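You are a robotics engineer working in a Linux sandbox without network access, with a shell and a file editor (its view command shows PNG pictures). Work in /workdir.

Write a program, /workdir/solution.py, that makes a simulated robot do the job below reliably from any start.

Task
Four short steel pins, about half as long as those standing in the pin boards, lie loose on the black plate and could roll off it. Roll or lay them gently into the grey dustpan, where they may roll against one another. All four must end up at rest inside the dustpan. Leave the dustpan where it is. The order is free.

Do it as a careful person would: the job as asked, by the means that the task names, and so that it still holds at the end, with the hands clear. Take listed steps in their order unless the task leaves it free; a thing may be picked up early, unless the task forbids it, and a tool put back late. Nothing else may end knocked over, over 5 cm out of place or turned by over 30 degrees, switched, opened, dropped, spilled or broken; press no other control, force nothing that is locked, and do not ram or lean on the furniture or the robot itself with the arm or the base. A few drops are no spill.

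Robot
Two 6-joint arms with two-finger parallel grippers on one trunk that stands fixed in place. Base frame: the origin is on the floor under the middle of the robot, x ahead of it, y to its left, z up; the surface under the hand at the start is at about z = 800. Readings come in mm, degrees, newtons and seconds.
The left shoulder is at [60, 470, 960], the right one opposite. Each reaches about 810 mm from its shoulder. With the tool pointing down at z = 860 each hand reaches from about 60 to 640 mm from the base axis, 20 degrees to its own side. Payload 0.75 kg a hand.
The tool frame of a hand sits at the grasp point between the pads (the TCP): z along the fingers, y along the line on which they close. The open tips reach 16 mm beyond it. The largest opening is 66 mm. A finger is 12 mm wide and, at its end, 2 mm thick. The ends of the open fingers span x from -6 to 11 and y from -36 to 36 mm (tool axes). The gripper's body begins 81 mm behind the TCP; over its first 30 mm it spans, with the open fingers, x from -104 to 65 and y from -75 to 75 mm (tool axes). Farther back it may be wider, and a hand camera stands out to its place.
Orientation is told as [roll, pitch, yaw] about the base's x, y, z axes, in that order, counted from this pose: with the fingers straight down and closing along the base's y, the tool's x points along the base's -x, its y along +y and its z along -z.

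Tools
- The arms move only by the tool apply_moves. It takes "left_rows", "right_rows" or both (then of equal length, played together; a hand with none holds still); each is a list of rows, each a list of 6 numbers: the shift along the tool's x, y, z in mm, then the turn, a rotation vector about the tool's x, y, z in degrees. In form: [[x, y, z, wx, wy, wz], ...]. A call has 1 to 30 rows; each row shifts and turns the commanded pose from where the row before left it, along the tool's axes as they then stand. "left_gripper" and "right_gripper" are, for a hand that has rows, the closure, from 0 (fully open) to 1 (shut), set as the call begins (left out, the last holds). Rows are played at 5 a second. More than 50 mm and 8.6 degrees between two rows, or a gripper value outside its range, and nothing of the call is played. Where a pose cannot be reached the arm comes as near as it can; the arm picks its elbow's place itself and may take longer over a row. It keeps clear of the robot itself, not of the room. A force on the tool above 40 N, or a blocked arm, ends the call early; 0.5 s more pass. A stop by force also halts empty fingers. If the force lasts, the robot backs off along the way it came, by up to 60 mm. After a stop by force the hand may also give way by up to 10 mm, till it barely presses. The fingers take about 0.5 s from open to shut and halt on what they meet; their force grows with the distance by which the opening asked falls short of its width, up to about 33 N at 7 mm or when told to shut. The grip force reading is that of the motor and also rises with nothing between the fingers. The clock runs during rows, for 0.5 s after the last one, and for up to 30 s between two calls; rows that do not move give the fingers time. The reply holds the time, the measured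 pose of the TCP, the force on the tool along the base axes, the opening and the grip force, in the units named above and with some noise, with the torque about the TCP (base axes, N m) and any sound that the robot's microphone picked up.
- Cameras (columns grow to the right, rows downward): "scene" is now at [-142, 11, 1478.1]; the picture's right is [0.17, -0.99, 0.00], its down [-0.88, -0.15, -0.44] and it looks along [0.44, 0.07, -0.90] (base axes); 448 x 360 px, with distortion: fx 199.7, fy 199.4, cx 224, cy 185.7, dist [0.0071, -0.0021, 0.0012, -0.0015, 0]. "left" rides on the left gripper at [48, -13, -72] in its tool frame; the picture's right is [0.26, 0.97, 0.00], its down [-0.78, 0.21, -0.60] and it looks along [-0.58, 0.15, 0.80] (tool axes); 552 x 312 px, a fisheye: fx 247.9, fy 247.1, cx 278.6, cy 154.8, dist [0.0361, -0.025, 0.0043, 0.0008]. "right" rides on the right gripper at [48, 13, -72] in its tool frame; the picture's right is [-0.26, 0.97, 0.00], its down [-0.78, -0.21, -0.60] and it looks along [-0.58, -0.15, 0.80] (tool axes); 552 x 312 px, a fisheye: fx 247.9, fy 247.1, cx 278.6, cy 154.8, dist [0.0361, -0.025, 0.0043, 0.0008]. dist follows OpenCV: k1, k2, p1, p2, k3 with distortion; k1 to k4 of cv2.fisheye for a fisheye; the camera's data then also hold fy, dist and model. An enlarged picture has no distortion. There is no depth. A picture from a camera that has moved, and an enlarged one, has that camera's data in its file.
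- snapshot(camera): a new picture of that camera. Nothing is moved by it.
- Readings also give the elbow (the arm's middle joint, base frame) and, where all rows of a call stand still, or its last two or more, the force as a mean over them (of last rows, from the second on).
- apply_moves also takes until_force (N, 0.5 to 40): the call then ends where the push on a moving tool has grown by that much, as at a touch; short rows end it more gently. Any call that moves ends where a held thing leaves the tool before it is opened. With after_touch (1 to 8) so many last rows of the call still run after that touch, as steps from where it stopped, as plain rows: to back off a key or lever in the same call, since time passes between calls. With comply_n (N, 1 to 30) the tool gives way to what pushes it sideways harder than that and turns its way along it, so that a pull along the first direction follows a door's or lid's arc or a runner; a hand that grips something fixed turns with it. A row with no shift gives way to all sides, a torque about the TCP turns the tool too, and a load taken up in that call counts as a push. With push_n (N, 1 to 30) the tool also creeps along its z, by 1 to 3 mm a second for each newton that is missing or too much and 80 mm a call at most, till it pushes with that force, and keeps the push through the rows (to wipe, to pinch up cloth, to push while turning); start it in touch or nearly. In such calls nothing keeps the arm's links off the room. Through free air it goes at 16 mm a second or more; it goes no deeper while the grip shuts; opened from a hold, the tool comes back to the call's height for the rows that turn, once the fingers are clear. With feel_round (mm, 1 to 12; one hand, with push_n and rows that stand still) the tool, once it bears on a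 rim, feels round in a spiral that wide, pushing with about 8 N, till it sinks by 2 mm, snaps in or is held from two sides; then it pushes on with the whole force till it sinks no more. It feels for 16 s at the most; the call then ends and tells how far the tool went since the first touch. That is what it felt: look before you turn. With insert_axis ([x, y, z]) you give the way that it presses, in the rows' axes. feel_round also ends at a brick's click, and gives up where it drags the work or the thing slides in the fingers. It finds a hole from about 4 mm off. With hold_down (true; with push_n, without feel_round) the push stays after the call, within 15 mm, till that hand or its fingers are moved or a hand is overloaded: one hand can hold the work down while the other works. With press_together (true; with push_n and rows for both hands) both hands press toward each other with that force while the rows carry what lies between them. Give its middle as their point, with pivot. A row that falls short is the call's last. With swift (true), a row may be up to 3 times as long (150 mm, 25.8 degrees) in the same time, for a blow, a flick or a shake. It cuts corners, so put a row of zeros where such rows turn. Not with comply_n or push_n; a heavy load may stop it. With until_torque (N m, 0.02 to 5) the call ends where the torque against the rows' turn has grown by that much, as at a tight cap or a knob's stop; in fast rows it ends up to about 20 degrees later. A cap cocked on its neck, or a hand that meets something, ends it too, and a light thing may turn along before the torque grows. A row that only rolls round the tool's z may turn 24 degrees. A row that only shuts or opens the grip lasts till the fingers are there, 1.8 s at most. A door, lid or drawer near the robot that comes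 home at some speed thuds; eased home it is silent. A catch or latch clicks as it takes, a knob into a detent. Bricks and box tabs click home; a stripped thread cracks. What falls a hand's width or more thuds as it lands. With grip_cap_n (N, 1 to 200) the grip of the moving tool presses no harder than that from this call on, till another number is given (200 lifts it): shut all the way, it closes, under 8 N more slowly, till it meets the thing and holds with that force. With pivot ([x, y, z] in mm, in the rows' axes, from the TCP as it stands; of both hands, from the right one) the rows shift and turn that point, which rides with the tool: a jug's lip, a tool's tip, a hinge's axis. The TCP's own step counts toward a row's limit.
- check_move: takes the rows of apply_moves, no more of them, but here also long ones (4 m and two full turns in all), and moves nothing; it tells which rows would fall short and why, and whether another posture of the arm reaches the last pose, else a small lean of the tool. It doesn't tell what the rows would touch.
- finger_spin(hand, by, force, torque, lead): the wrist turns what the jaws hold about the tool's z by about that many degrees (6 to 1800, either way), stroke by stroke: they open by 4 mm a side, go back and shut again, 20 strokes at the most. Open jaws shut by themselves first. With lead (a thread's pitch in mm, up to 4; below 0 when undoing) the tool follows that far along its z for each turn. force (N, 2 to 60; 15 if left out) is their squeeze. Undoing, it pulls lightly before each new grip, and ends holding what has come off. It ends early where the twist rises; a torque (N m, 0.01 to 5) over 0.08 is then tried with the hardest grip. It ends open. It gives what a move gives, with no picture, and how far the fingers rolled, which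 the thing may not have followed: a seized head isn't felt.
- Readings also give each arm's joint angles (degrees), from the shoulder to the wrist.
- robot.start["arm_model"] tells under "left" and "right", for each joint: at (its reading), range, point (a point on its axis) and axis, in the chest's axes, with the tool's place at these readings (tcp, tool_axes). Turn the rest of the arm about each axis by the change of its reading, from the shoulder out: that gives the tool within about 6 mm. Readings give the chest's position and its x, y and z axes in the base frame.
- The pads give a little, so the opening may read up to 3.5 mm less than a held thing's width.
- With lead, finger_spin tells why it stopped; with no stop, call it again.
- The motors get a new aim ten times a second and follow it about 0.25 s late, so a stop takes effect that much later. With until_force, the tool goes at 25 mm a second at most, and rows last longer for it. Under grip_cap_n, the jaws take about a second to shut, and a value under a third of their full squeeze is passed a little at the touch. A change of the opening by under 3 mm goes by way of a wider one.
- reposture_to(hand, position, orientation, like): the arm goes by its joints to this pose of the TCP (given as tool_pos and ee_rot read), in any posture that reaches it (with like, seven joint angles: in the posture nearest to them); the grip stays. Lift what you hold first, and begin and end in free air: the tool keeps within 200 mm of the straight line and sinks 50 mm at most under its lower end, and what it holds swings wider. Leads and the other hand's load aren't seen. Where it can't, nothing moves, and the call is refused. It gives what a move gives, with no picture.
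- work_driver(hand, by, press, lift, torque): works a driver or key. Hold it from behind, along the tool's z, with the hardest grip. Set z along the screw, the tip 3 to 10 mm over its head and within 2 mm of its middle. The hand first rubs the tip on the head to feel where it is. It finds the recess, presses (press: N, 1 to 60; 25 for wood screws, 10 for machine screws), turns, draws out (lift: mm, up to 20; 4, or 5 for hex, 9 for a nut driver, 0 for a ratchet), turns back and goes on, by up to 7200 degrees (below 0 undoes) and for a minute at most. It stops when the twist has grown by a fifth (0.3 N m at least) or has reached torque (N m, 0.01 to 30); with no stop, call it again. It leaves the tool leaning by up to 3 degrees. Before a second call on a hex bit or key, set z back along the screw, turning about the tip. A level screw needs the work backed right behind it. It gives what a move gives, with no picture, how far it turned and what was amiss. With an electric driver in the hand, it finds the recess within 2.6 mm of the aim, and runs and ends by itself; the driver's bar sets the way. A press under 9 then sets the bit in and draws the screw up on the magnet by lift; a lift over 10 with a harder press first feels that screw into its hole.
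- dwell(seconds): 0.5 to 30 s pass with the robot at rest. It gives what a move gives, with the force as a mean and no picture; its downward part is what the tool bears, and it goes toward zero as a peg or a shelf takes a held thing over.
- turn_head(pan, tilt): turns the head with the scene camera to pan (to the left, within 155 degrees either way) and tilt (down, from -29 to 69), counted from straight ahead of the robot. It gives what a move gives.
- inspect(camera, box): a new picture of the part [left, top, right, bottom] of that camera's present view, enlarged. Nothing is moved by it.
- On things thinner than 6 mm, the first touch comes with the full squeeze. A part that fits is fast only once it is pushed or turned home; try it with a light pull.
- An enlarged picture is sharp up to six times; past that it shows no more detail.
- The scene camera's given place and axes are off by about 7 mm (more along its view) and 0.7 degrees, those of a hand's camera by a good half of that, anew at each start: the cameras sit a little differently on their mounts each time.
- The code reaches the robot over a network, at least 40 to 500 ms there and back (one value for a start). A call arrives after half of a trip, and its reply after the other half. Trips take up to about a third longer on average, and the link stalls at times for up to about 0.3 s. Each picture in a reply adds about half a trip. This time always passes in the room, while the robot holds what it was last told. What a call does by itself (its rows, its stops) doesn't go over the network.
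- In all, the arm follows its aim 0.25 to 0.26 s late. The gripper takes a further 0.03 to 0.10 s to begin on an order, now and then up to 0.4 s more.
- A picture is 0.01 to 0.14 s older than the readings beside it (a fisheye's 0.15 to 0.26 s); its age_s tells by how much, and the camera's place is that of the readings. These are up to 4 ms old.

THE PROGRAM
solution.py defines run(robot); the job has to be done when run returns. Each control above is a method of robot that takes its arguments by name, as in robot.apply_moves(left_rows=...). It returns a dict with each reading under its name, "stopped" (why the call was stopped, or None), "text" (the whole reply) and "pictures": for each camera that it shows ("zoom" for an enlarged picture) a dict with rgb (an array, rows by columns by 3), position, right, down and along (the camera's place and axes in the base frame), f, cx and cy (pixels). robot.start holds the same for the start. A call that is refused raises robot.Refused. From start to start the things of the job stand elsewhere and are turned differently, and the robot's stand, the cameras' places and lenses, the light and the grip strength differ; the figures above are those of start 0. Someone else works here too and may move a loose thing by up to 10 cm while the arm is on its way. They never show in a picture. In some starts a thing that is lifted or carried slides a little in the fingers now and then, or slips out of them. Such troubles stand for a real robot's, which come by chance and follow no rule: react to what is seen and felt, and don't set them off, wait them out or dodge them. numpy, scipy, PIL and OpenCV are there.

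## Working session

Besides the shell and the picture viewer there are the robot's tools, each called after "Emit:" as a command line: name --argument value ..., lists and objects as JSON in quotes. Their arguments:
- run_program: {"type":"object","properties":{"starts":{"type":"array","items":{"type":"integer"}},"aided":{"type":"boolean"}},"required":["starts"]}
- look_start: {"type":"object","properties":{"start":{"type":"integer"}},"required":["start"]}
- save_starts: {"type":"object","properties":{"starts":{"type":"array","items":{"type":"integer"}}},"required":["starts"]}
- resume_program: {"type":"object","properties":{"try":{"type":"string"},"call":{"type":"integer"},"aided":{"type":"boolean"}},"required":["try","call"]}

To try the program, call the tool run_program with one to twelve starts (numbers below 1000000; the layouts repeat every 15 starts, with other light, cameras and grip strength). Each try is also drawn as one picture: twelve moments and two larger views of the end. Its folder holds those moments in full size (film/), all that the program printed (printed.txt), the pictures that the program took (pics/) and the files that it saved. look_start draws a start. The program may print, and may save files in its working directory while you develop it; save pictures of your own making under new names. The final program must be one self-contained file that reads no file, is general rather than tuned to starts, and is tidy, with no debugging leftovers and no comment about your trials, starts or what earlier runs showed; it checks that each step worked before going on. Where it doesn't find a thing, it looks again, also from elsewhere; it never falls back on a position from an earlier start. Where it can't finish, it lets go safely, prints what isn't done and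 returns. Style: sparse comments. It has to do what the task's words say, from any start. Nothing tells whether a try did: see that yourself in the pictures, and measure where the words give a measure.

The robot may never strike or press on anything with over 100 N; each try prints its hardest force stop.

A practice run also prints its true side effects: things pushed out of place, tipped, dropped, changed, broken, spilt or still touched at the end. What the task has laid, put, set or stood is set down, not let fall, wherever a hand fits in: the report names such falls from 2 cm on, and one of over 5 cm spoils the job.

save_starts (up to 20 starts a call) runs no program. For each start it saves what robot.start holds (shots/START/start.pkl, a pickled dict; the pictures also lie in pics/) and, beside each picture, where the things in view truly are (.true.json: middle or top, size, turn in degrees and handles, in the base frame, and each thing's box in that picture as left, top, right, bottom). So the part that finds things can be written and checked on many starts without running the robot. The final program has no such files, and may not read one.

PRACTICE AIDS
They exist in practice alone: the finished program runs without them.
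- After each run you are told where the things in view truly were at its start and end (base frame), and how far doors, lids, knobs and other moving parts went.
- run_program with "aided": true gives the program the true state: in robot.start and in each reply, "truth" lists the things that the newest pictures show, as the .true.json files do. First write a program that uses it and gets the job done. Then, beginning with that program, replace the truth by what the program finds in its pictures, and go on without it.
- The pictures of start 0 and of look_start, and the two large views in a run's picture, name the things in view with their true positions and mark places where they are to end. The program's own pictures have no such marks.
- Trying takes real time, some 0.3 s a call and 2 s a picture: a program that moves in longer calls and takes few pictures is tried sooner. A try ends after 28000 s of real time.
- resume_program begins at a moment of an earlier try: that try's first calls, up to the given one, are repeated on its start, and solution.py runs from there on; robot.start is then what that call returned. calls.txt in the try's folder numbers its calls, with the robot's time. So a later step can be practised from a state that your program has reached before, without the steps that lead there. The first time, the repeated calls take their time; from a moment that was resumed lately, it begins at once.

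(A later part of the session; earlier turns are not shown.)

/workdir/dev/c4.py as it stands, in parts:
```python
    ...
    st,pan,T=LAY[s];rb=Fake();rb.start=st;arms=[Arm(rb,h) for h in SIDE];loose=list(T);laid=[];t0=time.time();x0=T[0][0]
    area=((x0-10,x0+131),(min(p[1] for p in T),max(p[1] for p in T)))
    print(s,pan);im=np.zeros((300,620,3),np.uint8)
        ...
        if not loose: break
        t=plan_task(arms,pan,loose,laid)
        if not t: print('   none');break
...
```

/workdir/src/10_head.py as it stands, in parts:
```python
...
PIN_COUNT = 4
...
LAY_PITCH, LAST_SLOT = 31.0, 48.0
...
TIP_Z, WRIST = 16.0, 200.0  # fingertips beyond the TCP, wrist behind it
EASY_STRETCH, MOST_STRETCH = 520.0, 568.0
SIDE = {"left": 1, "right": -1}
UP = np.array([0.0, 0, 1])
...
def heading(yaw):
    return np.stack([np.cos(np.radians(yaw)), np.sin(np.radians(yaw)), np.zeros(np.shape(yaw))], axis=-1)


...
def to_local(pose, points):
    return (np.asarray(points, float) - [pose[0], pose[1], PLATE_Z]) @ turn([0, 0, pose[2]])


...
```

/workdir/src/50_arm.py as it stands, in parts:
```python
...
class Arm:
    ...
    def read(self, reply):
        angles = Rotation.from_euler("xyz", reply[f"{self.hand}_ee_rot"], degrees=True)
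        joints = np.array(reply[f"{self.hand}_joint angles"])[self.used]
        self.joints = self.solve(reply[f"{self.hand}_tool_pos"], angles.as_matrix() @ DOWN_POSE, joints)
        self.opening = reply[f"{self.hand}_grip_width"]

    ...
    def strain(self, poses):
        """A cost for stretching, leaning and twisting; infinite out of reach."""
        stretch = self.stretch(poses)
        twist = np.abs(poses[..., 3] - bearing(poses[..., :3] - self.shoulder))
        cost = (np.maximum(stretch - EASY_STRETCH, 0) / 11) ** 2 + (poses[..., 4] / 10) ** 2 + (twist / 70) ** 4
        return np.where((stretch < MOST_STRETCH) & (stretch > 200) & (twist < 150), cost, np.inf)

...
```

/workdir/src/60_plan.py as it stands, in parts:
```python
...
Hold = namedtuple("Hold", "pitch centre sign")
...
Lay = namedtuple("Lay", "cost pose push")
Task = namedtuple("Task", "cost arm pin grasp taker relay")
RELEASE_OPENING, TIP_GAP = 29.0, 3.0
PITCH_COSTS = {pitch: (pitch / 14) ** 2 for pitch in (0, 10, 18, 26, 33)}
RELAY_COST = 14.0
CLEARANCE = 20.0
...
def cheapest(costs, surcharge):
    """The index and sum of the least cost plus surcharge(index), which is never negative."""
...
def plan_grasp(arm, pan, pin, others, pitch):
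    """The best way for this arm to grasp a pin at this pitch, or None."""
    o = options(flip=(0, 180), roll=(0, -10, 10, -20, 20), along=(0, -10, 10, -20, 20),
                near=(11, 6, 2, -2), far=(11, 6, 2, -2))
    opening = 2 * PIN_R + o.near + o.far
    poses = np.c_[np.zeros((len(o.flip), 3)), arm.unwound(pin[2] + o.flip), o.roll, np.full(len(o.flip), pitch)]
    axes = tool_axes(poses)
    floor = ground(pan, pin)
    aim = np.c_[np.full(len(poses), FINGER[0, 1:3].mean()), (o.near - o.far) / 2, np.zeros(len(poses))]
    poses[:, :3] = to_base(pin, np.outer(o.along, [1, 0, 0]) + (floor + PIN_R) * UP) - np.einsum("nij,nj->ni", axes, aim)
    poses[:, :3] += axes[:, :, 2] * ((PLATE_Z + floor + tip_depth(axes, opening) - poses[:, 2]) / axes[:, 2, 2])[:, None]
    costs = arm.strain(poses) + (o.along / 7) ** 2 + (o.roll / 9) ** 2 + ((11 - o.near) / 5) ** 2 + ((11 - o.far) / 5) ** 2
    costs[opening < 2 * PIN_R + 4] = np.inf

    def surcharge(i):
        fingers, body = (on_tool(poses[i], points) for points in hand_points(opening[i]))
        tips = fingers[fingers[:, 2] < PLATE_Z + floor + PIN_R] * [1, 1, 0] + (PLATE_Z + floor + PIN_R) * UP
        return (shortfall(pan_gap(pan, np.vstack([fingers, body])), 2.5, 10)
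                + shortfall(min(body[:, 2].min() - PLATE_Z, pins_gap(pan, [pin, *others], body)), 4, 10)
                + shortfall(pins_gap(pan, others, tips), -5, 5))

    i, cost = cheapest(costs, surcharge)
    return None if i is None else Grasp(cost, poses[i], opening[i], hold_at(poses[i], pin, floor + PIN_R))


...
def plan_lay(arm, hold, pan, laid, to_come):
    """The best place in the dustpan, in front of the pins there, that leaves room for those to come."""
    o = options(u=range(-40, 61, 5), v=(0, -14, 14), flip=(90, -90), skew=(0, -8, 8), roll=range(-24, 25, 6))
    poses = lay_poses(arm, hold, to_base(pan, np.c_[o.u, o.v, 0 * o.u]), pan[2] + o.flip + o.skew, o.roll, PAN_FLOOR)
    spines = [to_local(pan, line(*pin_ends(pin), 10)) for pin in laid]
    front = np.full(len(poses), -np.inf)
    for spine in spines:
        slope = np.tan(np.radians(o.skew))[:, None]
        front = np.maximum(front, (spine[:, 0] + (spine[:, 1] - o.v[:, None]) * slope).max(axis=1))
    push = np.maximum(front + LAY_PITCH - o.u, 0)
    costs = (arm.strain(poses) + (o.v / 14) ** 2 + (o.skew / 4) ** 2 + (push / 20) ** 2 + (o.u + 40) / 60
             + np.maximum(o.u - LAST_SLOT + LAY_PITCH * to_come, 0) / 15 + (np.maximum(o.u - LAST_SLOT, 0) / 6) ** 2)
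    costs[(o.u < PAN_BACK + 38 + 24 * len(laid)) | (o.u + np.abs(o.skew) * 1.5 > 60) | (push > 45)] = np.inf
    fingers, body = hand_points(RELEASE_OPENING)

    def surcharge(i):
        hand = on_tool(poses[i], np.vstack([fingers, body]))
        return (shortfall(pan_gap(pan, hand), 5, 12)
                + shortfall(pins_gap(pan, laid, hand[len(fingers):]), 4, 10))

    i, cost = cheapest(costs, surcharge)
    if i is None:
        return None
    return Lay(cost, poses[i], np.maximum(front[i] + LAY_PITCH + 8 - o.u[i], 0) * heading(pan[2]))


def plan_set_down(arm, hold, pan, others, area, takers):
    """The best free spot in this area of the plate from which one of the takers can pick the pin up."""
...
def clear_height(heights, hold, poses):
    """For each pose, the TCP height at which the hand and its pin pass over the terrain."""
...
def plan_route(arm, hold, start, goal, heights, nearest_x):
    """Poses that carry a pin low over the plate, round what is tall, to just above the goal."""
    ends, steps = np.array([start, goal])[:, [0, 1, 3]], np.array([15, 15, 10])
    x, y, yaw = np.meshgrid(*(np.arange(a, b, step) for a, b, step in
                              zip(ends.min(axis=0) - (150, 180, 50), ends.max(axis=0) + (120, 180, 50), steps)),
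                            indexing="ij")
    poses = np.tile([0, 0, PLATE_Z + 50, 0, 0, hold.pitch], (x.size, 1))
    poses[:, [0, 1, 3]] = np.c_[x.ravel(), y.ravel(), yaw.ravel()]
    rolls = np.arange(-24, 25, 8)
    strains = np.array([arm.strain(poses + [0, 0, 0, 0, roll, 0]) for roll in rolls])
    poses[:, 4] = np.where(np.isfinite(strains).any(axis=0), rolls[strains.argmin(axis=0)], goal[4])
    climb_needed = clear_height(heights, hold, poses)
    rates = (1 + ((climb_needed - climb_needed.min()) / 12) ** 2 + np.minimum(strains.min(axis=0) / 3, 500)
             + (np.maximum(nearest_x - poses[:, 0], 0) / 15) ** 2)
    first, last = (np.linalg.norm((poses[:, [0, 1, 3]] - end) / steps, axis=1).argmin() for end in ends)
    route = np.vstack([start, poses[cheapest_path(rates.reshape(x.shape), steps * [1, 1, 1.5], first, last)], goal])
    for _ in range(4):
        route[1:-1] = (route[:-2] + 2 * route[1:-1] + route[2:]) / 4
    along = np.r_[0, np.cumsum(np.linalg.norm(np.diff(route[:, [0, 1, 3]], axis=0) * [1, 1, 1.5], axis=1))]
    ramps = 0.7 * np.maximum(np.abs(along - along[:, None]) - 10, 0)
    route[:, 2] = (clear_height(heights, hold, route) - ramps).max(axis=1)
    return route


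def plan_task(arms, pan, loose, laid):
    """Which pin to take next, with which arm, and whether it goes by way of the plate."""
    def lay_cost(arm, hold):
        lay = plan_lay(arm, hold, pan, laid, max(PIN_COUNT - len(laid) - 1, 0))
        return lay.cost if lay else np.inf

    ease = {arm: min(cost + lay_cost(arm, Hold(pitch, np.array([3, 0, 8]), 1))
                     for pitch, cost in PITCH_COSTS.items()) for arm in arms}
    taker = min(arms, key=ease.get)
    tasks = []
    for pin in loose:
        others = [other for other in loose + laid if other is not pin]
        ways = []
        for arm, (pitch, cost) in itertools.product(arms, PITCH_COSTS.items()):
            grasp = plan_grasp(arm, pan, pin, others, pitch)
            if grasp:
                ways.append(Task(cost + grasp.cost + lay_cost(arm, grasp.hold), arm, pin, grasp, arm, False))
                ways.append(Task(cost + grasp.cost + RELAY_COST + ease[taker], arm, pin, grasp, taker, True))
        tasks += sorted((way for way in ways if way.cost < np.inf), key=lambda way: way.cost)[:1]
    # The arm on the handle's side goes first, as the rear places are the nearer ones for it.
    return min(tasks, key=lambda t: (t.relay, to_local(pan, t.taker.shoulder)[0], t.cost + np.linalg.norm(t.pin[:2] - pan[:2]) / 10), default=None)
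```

View /workdir/dev/m1.png

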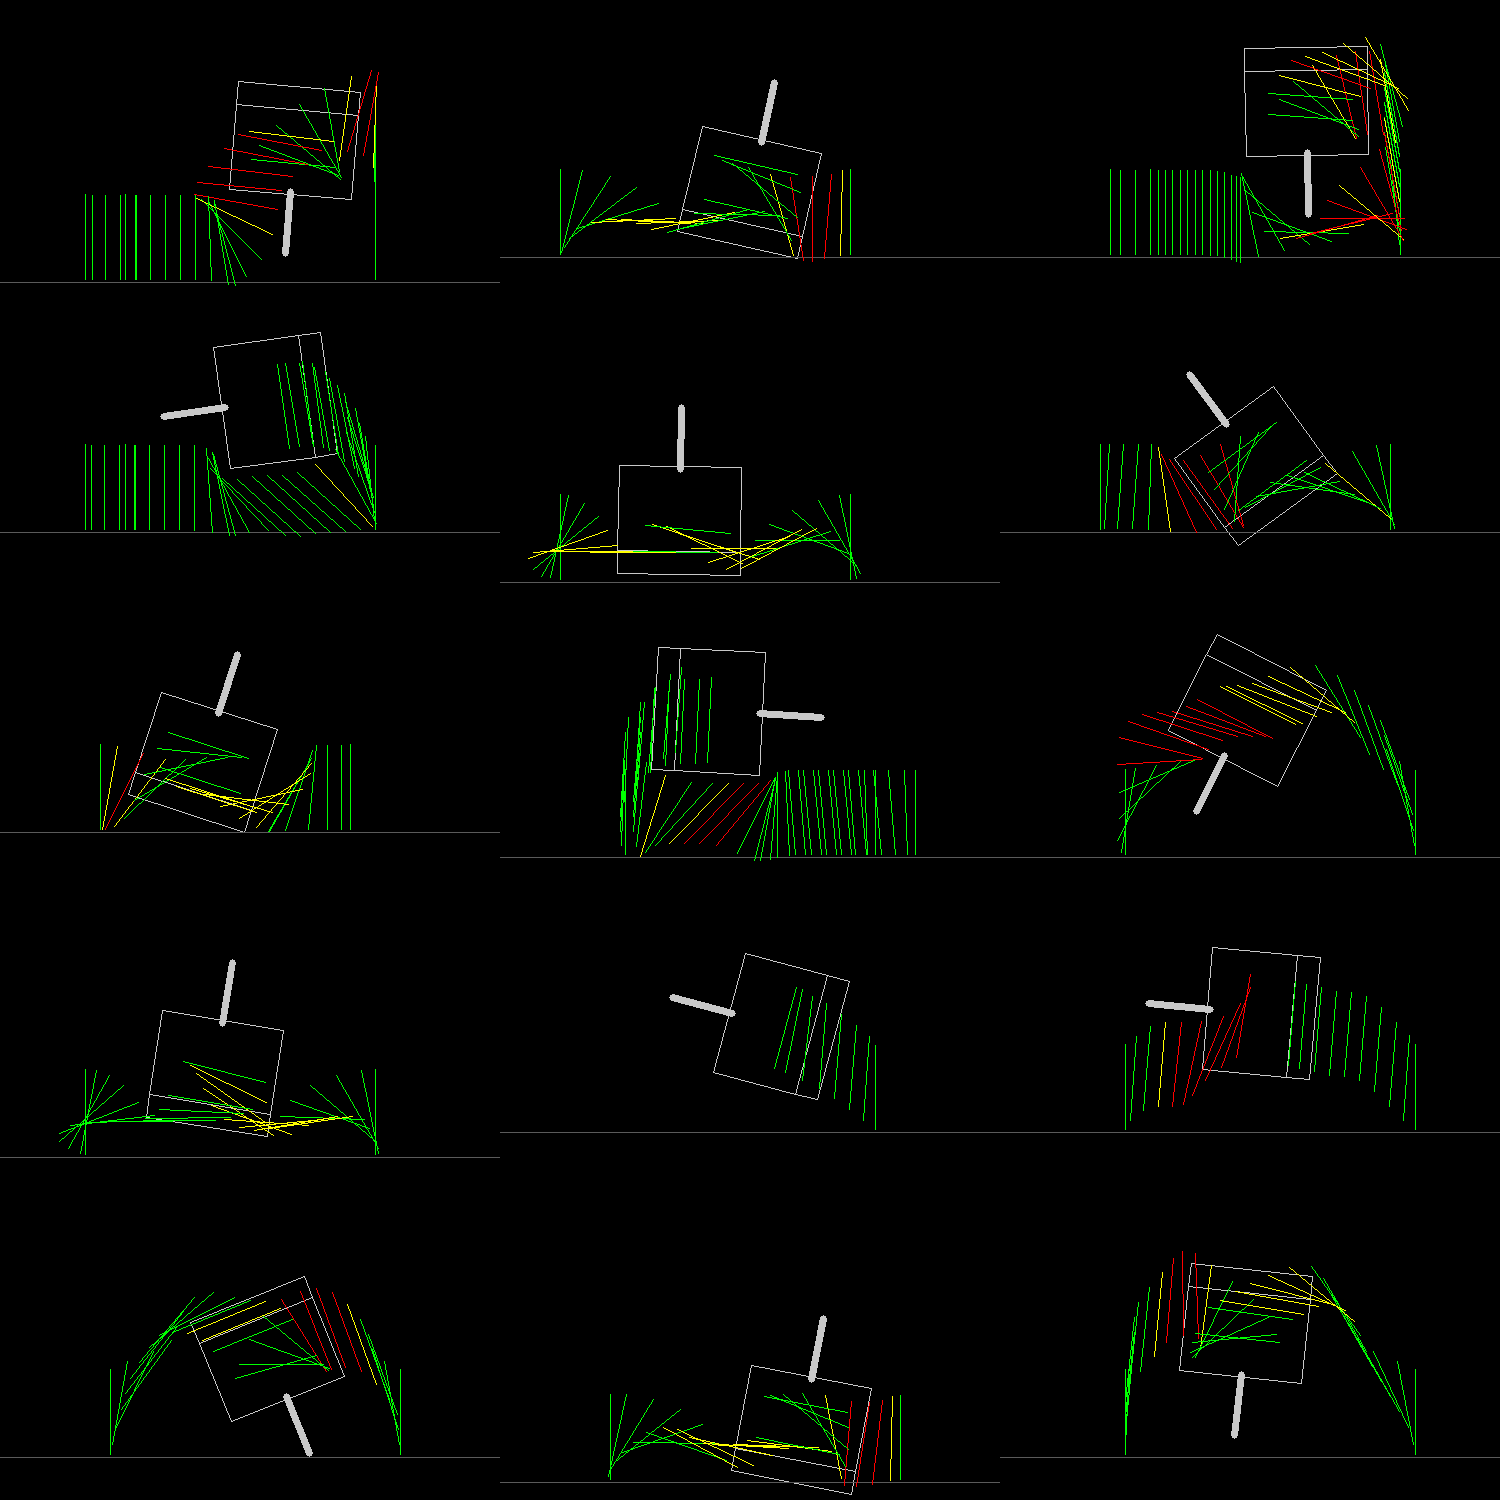

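```bash
cd /workdir && cat > dev/ed.py <<'E'
def sub(f,a,b,n=1):
    f='/workdir/src/'+[x for x in __import__('os').listdir('/workdir/src') if x.startswith(str(f))][0] if isinstance(f,int) else f
    s=open(f).read(); assert a in s,(f,a); open(f,'w').write(s.replace(a,b,n))
def between(f,a,b,new):
    f='/workdir/src/'+[x for x in __import__('os').listdir('/workdir/src') if x.startswith(str(f))][0] if isinstance(f,int) else f
    s=open(f).read(); i=s.index(a); j=s.index(b,i+1) if b else len(s); open(f,'w').write(s[:i]+new+s[j:])
E
python3 - <<'E'
exec(open('/workdir/dev/ed.py').read())
sub(10,'EASY_STRETCH, MOST_STRETCH = 520.0, 568.0','EASY_STRETCH, MOST_STRETCH = 535.0, 585.0')
between(50,'        cost = (np.maximum(stretch','        return np.where((stretch <','''        over = np.maximum(stretch - EASY_STRETCH, 0)
        cost = (over / 10) ** 2 + (over / 18) ** 4 + (poses[..., 4] / 12) ** 2 + (twist / 70) ** 4
''')
sub(60,'(pitch / 14) ** 2','(pitch / 17) ** 2')
sub(60,'RELAY_COST = 14.0','RELAY_COST = 16.0')
sub(60,'''    costs = (arm.strain(poses) + (o.v / 14) ** 2''','''    entries = poses + np.c_[np.outer(push + 8 * (push > 0), heading(pan[2])) + CLEARANCE * UP, np.zeros((len(poses), 3))]
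    costs = (np.maximum(arm.strain(poses), arm.strain(entries)) + (o.v / 14) ** 2''')
sub(60,'''    if i is None:
        return None
    return Lay(cost, poses[i], np.maximum(front[i] + LAY_PITCH + 8 - o.u[i], 0) * heading(pan[2]))''','''    return None if i is None else Lay(cost, poses[i], (entries[i] - poses[i])[:3] * [1, 1, 0])''')
sub(60,'push = np.maximum(front + LAY_PITCH - o.u, 0)','push = np.maximum(front + LAY_PITCH + 6 - o.u, 0)')
sub(60,'np.outer(push + 8 * (push > 0), heading','np.outer(push, heading')
sub(60,'(push > 45)','(push > 50)')
sub(60,'np.maximum(o.u - LAST_SLOT + LAY_PITCH * to_come, 0) / 15','np.maximum(o.u - LAST_SLOT + LAY_PITCH * to_come, 0) / 12')
sub(60,'''    climb_needed = clear_height(heights, hold, poses)
    rates = (1 + ((climb_needed - climb_needed.min()) / 12) ** 2 + np.minimum(strains.min(axis=0) / 3, 500)
''','''    rise = clear_height(heights, hold, poses)
    rise -= rise.min()
    rates = (1 + (rise / 12) ** 2 + (rise / 16) ** 4 + np.minimum(strains.min(axis=0), 2000)
''')
between(60,'def plan_task',None,'''def plan_task(arms, pan, loose, laid, area):
    """Which pin to take next, with which arm, and whether it goes by way of the plate to another grasp."""
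    def cost_of(plan):
        return plan.cost if plan else np.inf

    def lay_cost(arm, hold):
        return cost_of(plan_lay(arm, hold, pan, laid, max(PIN_COUNT - len(laid) - 1, 0)))

    ease = {arm: min(cost + lay_cost(arm, Hold(pitch, np.array([3, 0, 8]), 1))
                     for pitch, cost in PITCH_COSTS.items()) for arm in arms}
    taker = min(arms, key=ease.get)
    tasks = []
    for pin in loose:
        others = [other for other in loose + laid if other is not pin]
        grasps = [(arm, plan_grasp(arm, pan, pin, others, pitch)) for arm in arms for pitch in PITCH_COSTS]
        ways = [Task(grasp.cost + (RELAY_COST + ease[taker] if relay else 0), arm, pin, grasp, taker if relay else arm, relay)
                for arm, grasp in grasps if grasp for relay in (False, True)]

        def surcharge(i):
            _, arm, _, grasp, _, relay = ways[i]
            return cost_of(plan_set_down(arm, grasp.hold, pan, others, area, [taker])) if relay else lay_cost(arm, grasp.hold)

        best, cost = cheapest([way.cost for way in ways], surcharge)
        if best is not None:
            tasks.append(ways[best]._replace(cost=cost + np.linalg.norm(pin[:2] - pan[:2]) / 10))
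    # The arm on the handle's side goes first, as the rear places are the nearer ones for it.
    return min(tasks, key=lambda t: (t.relay, to_local(pan, t.taker.shoulder)[0], t.cost), default=None)


''')
sub(60,'''    costs = arm.strain(poses) + (o.along / 7) ** 2 + (o.roll / 9) ** 2 + ((11 - o.near) / 5) ** 2 + ((11 - o.far) / 5) ** 2
''','''    costs = (arm.strain(poses) + PITCH_COSTS[pitch] + (o.along / 7) ** 2 + (o.roll / 9) ** 2
             + ((11 - o.near) / 5) ** 2 + ((11 - o.far) / 5) ** 2)
''')
sub('dev/c4.py','plan_task(arms,pan,loose,laid)','plan_task(arms,pan,loose,laid,area)')
sub('dev/c4.py','(x0-10,x0+131)','(x0+5,x0+131)')
E
timeout 570 python3 dev/c4.py
```

```text
0 [473. -88.  -5.]
   r   c27 g0.5 w44.0 r0.0 lay [85.  6. 10.] [-25.   0.] push0 st535/538 len468 hmax44 >48:0
   r   c33 g0.4 w44.0 r0.0 lay [85. -6. 10.] [-10.   0.] push22 st516/540 len503 hmax37 >48:0
   l R c61 g0.1 w44.0 r0.0 lay [15.  0.  0.] [301.3  69. ] push0 st472/474 len181 hmax20 >48:0
   l   c98 g5.7 w44.0 r10.0 lay [-87.  24.  33.] [ 5. 14.] push31 st548/572 len526 hmax53 >48:78
   r   c28 g2.8 w44.0 r0.0 lay [85. -6. 26.] [45.  0.] push7 st518/542 len845 hmax84 >48:276
   14.6s
1 [420.  -5. 167.]
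   r   c24 g1.3 w44.0 r0.0 lay [77. -6. 18.] [-25.   0.] push0 st532/534 len271 hmax63 >48:65
   r   c32 g1.2 w44.0 r0.0 lay [77.  0. 18.] [-10.  -0.] push22 st535/527 len329 hmax44 >48:0
   l   c34 g0.4 w44.0 r0.0 lay [-103.    6.   10.] [20.  0.] push7 st542/539 len316 hmax33 >48:0
   l   c42 g0.3 w44.0 r0.0 lay [-103.    0.   10.] [50. -0.] push7 st536/533 len377 hmax33 >48:0
   2.4s
2 [ 551. -114.    1.]
   r   c33 g1.2 w44.0 r0.0 lay [91. -6. 18.] [-15.  -0.] push0 st542/545 len500 hmax54 >48:63
   r   c41 g1.1 w44.0 r0.0 lay [ 91. -18.  18.] [0. 0.] push22 st520/546 len499 hmax45 >48:0
   l R c64 g0.1 w44.0 r0.0 lay [0. 0. 0.] [351.2  40. ] push0 st523/525 len160 hmax20 >48:0
   r   c35 g4.7 w44.0 r0.0 lay [ 91. -18.  33.] [30.  0.] push7 st526/542 len804 hmax84 >48:298
   l R c75 g0.0 w44.0 r0.0 lay [0. 0. 0.] [351.2  40. ] push0 st523/525 len240 hmax20 >48:0
   r   c39 g4.7 w44.0 r0.0 lay [ 91. -24.  33.] [50.  0.] push17 st529/546 len787 hmax84 >48:298
   15.5s
3 [575. -26. -82.]
   r   c41 g3.8 w44.0 r0.0 lay [ 8. 18. 33.] [ -0. -14.] push0 st542/543 len289 hmax30 >48:0
   r   c46 g3.8 w44.0 r0.0 lay [ 8. 12. 33.] [ 25. -14.] push12 st538/533 len327 hmax25 >48:0
   l R c74 g2.4 w44.0 r0.0 lay [15.  0. 26.] [398.4  68.2] push0 st496/498 len182 hmax20 >48:0
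   r   c31 g5.8 w44.0 r10.0 lay [ 8. 12. 33.] [45.  0.] push17 st536/537 len551 hmax32 >48:0
   l R c80 g2.3 w44.0 r0.0 lay [15.  0. 26.] [398.4  68.2] push0 st496/498 len262 hmax20 >48:0
   r   c31 g5.8 w44.0 r10.0 lay [ 8. 12. 33.] [50.  0.] push32 st533/537 len525 hmax36 >48:0
   19.9s
4 [365. 140. 179.]
   r   c47 g4.0 w44.0 r0.0 lay [ 89. -18.  33.] [-5. 14.] push0 st544/545 len380 hmax38 >48:0
   r   c53 g3.9 w44.0 r0.0 lay [ 89. -12.  33.] [20. 14.] push12 st541/537 len430 hmax38 >48:0
   l   c23 g1.6 w39.0 r0.0 lay [-91.   0.  10.] [35. -0.] push22 st401/390 len212 hmax56 >48:43
   l   c28 g0.0 w44.0 r0.0 lay [-91.   0.   0.] [50.  0.] push22 st418/409 len250 hmax40 >48:0
   2.5s
5 [ 469.    3. -144.]
   l   c36 g2.4 w44.0 r0.0 lay [-54.   6.  26.] [-20.  -0.] push0 st529/531 len382 hmax66 >48:100
   l   c43 g2.3 w44.0 r0.0 lay [-54.   0.  26.] [-5. -0.] push22 st529/529 len469 hmax46 >48:0
   r   c27 g0.4 w44.0 r0.0 lay [126. -18.  10.] [20.  0.] push12 st538/531 len189 hmax39 >48:0
   r   c34 g0.0 w44.0 r0.0 lay [126. -12.   0.] [50.  0.] push7 st537/533 len252 hmax33 >48:0
   2.7s
6 [480.  86. 162.]
   r   c47 g3.9 w44.0 r0.0 lay [ 72. -24.  33.] [10. 14.] push0 st548/549 len342 hmax43 >48:0
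   r   c52 g3.8 w44.0 r0.0 lay [ 72. -18.  33.] [40. 14.] push7 st545/545 len394 hmax43 >48:0
   l   c30 g0.0 w44.0 r0.0 lay [-108.    0.    0.] [50. -0.] push27 st526/505 len201 hmax43 >48:0
   l   c36 g0.0 w44.0 r0.0 lay [-108.    0.    0.] [50. -0.] push37 st526/496 len269 hmax35 >48:0
   2.8s
7 [556.  57.  87.]
   l   c36 g3.8 w44.0 r0.0 lay [ -3. -18.  33.] [-30.   0.] push0 st540/542 len349 hmax30 >48:0
   l   c41 g2.4 w44.0 r0.0 lay [ -3. -12.  26.] [-0. 14.] push7 st538/535 len345 hmax28 >48:0
   r R c62 g0.1 w44.0 r0.0 lay [-15.   0.   0.] [351.3 -49. ] push0 st516/518 len201 hmax20 >48:0
   l   c29 g2.6 w44.0 r0.0 lay [ -3. -12.  26.] [20. -0.] push17 st536/539 len561 hmax29 >48:0
   r R c68 g0.0 w44.0 r0.0 lay [-15.   0.   0.] [351.3 -49. ] push0 st516/518 len281 hmax20 >48:0
   l   c28 g2.6 w44.0 r0.0 lay [-3. -6. 26.] [45.  0.] push12 st533/539 len548 hmax29 >48:0
   20.5s
8 [536.  17. -27.]
   l   c53 g1.2 w44.0 r0.0 lay [-117.   24.   18.] [-5. 14.] push0 st555/560 len445 hmax66 >48:164
   r   c53 g3.8 w44.0 r0.0 lay [ 63. -18.  33.] [ 40. -14.] push0 st553/554 len421 hmax39 >48:0
   r   c68 g3.8 w44.0 r0.0 lay [ 63. -24.  33.] [ 55. -14.] push22 st552/561 len431 hmax37 >48:0
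   l R c95 g2.4 w44.0 r0.0 lay [-15. -12.  26.] [349.  -86.3] push0 st543/544 len463 hmax84 >48:154
   r   c60 g4.7 w44.0 r0.0 lay [ 63. -24.  33.] [ 55. -14.] push37 st552/567 len418 hmax34 >48:0
   9.9s
9 [458.  66. 171.]
   r   c44 g3.8 w44.0 r0.0 lay [ 81. -12.  33.] [-5. 14.] push0 st539/540 len385 hmax35 >48:0
   r   c50 g3.8 w44.0 r0.0 lay [ 81. -12.  33.] [20.  0.] push12 st539/535 len451 hmax35 >48:0
   l   c26 g0.1 w44.0 r0.0 lay [-99.   0.   0.] [40.  0.] push17 st537/527 len199 hmax46 >48:0
   l   c32 g0.0 w44.0 r0.0 lay [-99.   0.   0.] [50.  0.] push27 st529/512 len272 hmax31 >48:0
   3.2s
10 [ 533.  -38. -105.]
   l   c54 g3.8 w44.0 r0.0 lay [-15. -24.  33.] [-5. -0.] push0 st555/556 len524 hmax66 >48:120
   l   c82 g3.8 w44.0 r0.0 lay [-15. -24.  33.] [ 35. -14.] push0 st565/567 len573 hmax66 >48:87
   r   c33 g1.2 w44.0 r0.0 lay [-15.  12.  18.] [50.  0.] push22 st530/515 len179 hmax25 >48:0
   r   c40 g1.1 w44.0 r0.0 lay [-15.  12.  18.] [50.  0.] push37 st530/513 len247 hmax25 >48:0
   5.2s
11 [555.   3. -95.]
   l   c45 g3.8 w44.0 r0.0 lay [ -5. -18.  33.] [-5. -0.] push0 st553/555 len532 hmax66 >48:122
   l   c69 g3.8 w44.0 r0.0 lay [ -5. -24.  33.] [ 35. -14.] push0 st558/560 len568 hmax66 >48:134
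   r   c41 g2.4 w44.0 r0.0 lay [-5. 18. 26.] [50.  0.] push22 st542/530 len231 hmax25 >48:0
   r   c47 g2.3 w44.0 r0.0 lay [-5. 18. 26.] [50.  0.] push37 st542/523 len291 hmax25 >48:0
   5.2s
12 [458. -45.  22.]
   r   c32 g0.4 w44.0 r0.0 lay [112.  -6.  10.] [-15.  -0.] push0 st536/542 len440 hmax51 >48:75
   r   c42 g0.3 w44.0 r0.0 lay [112. -18.  10.] [-0. -0.] push22 st511/543 len488 hmax47 >48:0
   l   c34 g3.9 w44.0 r0.0 lay [-68.  12.  33.] [20.  0.] push17 st535/542 len410 hmax40 >48:0
   l   c42 g3.8 w44.0 r0.0 lay [-68.   6.  33.] [45. 14.] push12 st537/543 len413 hmax39 >48:0
   3.7s
13 [ 346. -108.  169.]
   r   c22 g0.4 w44.0 r0.0 lay [79. -6. 10.] [-25.   0.] push0 st433/437 len264 hmax65 >48:94
   r   c30 g0.0 w44.0 r0.0 lay [79.  0.  0.] [-10.   0.] push22 st467/460 len320 hmax45 >48:0
   l   c36 g2.6 w44.0 r0.0 lay [-101.   12.   26.] [20.  0.] push7 st535/533 len318 hmax37 >48:0
   l   c43 g1.2 w44.0 r0.0 lay [-101.   12.   18.] [50. -0.] push7 st539/537 len377 hmax37 >48:0
   3.0s
14 [507.  10.  -6.]
   l   c37 g2.4 w44.0 r0.0 lay [-96.  12.  26.] [-10.  14.] push0 st538/544 len422 hmax63 >48:71
   l   c48 g2.4 w44.0 r0.0 lay [-96.  24.  26.] [ 5. -0.] push22 st527/550 len486 hmax47 >48:0
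   r   c44 g3.8 w44.0 r0.0 lay [ 84. -24.  33.] [40.  0.] push2 st546/548 len451 hmax43 >48:0
   r   c66 g3.8 w44.0 r0.0 lay [ 84. -24.  33.] [ 55. -14.] push22 st546/563 len451 hmax41 >48:0
   3.8s
```

```bash
cd /workdir && python3 - <<'E'
exec(open('/workdir/dev/ed.py').read())
sub(60,'push = np.maximum(front + LAY_PITCH + 6 - o.u, 0)','push = np.maximum(front + LAY_PITCH - o.u, 0)')
sub(60,'(push > 50)','(push > 45)')
sub(60,'RELAY_COST = 16.0','RELAY_COST = 45.0')
sub(60,'plan_set_down(arm, grasp.hold, pan, others, area, [taker])','plan_set_down(arm, grasp.hold, pan, laid, area, [taker])')
sub(60,'(push / 20) ** 2 + (o.u + 40) / 60','(push / 22) ** 2 + (o.u + 40) / 40')
E
timeout 570 python3 dev/c4.py 0 2 3 7 8 10 11 14 6
```

```text
0 [473. -88.  -5.]
   l   c62 g3.9 w44.0 r0.0 lay [-87.  24.  33.] [ 5. 14.] push0 st551/556 len501 hmax59 >48:76
   l   c100 g5.7 w44.0 r10.0 lay [-87.  24.  33.] [ 5. 14.] push31 st548/572 len526 hmax53 >48:78
   r   c29 g1.3 w44.0 r0.0 lay [85. -6. 18.] [20.  0.] push26 st517/542 len465 hmax46 >48:0
   r   c34 g1.2 w44.0 r0.0 lay [85. -6. 18.] [45.  0.] push6 st535/546 len476 hmax46 >48:0
   5.7s
2 [ 551. -114.    1.]
   r   c34 g1.2 w44.0 r0.0 lay [91. -6. 18.] [-15.  -0.] push0 st542/545 len500 hmax54 >48:63
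   r   c40 g1.1 w44.0 r0.0 lay [ 91. -18.  18.] [0. 0.] push16 st520/546 len504 hmax46 >48:0
   l R c92 g0.1 w44.0 r0.0 lay [0. 0. 0.] [351.2  40. ] push0 st523/525 len160 hmax20 >48:0
   r   c35 g4.7 w44.0 r0.0 lay [ 91. -12.  33.] [15. -0.] push16 st529/547 len808 hmax84 >48:298
   l R c101 g0.0 w44.0 r0.0 lay [0. 0. 0.] [351.2  40. ] push0 st523/525 len240 hmax20 >48:0
   r   c36 g4.7 w44.0 r0.0 lay [ 91. -18.  33.] [40.  0.] push6 st535/544 len798 hmax84 >48:298
   18.4s
3 [575. -26. -82.]
   r   c41 g3.8 w44.0 r0.0 lay [ 8. 18. 33.] [ -0. -14.] push0 st542/543 len289 hmax30 >48:0
   r   c46 g3.8 w44.0 r0.0 lay [ 8. 12. 33.] [ 20. -14.] push11 st541/538 len333 hmax46 >48:0
   l R c102 g2.4 w44.0 r0.0 lay [15.  0. 26.] [398.4  68.2] push0 st496/498 len182 hmax20 >48:0
   r   c31 g5.8 w44.0 r10.0 lay [ 8. 12. 33.] [40.  0.] push11 st539/538 len574 hmax46 >48:0
   l R c108 g2.3 w44.0 r0.0 lay [15.  0. 26.] [398.4  68.2] push0 st496/498 len262 hmax20 >48:0
   r   c30 g5.8 w44.0 r10.0 lay [ 8. 12. 33.] [50.  0.] push21 st533/538 len543 hmax66 >48:108
   20.1s
7 [556.  57.  87.]
   l   c36 g3.8 w44.0 r0.0 lay [ -3. -18.  33.] [-30.   0.] push0 st540/542 len349 hmax30 >48:0
   l   c41 g3.8 w44.0 r0.0 lay [ -3. -12.  33.] [-10.  -0.] push11 st539/536 len361 hmax46 >48:0
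   r R c91 g0.1 w44.0 r0.0 lay [-15.   0.   0.] [351.3 -49. ] push0 st516/518 len201 hmax20 >48:0
   l   c29 g2.6 w44.0 r0.0 lay [ -3. -12.  26.] [15.  0.] push6 st539/540 len564 hmax46 >48:0
   r R c98 g0.0 w44.0 r0.0 lay [-15.   0.   0.] [351.3 -49. ] push0 st516/518 len281 hmax20 >48:0
   l   c28 g2.6 w44.0 r0.0 lay [-3. -6. 26.] [40. -0.] push6 st536/539 len559 hmax46 >48:0
   19.4s
8 [536.  17. -27.]
   l   c53 g1.2 w44.0 r0.0 lay [-117.   24.   18.] [-5. 14.] push0 st555/560 len445 hmax66 >48:164
   r   c54 g3.8 w44.0 r0.0 lay [ 63. -18.  33.] [ 40. -14.] push0 st553/554 len421 hmax39 >48:0
   r   c66 g3.8 w44.0 r0.0 lay [ 63. -24.  33.] [ 55. -14.] push16 st552/560 len433 hmax46 >48:0
   l R c120 g2.4 w44.0 r0.0 lay [-15. -12.  26.] [349.  -86.3] push0 st543/544 len463 hmax84 >48:154
   r   c55 g4.7 w44.0 r0.0 lay [ 63. -24.  33.] [ 55. -14.] push31 st552/566 len421 hmax46 >48:0
   10.4s
10 [ 533.  -38. -105.]
   l   c54 g3.8 w44.0 r0.0 lay [-15. -24.  33.] [-5. -0.] push0 st555/556 len524 hmax66 >48:120
   l   c82 g3.8 w44.0 r0.0 lay [-23. -24.  33.] [  5. -14.] push30 st550/568 len562 hmax66 >48:97
   r   c32 g1.2 w44.0 r0.0 lay [-15.  12.  18.] [40. -0.] push6 st538/538 len206 hmax46 >48:0
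   r   c38 g1.1 w44.0 r0.0 lay [-15.  12.  18.] [50.  0.] push21 st530/524 len263 hmax46 >48:0
   2.8s
11 [555.   3. -95.]
   l   c45 g3.8 w44.0 r0.0 lay [ -5. -18.  33.] [-5. -0.] push0 st553/555 len532 hmax66 >48:122
   l   c65 g3.8 w44.0 r0.0 lay [-13. -24.  33.] [  5. -14.] push30 st536/558 len561 hmax66 >48:103
   r   c40 g2.4 w44.0 r0.0 lay [-5. 18. 26.] [ 40. -14.] push6 st541/540 len247 hmax46 >48:0
   r   c46 g2.3 w44.0 r0.0 lay [-5. 18. 26.] [50.  0.] push21 st542/533 len311 hmax46 >48:0
   2.7s
14 [507.  10.  -6.]
   l   c37 g2.4 w44.0 r0.0 lay [-96.  12.  26.] [-10.  14.] push0 st538/544 len422 hmax63 >48:71
   l   c46 g2.4 w44.0 r0.0 lay [-96.  24.  26.] [ 5. -0.] push16 st527/550 len489 hmax47 >48:0
   r   c43 g3.8 w44.0 r0.0 lay [ 84. -24.  33.] [40.  0.] push0 st546/547 len452 hmax43 >48:0
   r   c61 g3.8 w44.0 r0.0 lay [ 84. -24.  33.] [ 55. -14.] push16 st546/559 len452 hmax46 >48:0
   3.4s
6 [480.  86. 162.]
   r   c47 g3.9 w44.0 r0.0 lay [ 72. -24.  33.] [10. 14.] push0 st548/549 len342 hmax43 >48:0
   r   c52 g3.8 w44.0 r0.0 lay [ 72. -18.  33.] [35. 14.] push6 st546/548 len399 hmax46 >48:0
   l   c29 g0.0 w44.0 r0.0 lay [-108.    0.    0.] [40. -0.] push26 st535/519 len216 hmax46 >48:0
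   l   c35 g0.0 w44.0 r0.0 lay [-108.    0.    0.] [50. -0.] push21 st526/514 len278 hmax46 >48:0
   2.7s
```

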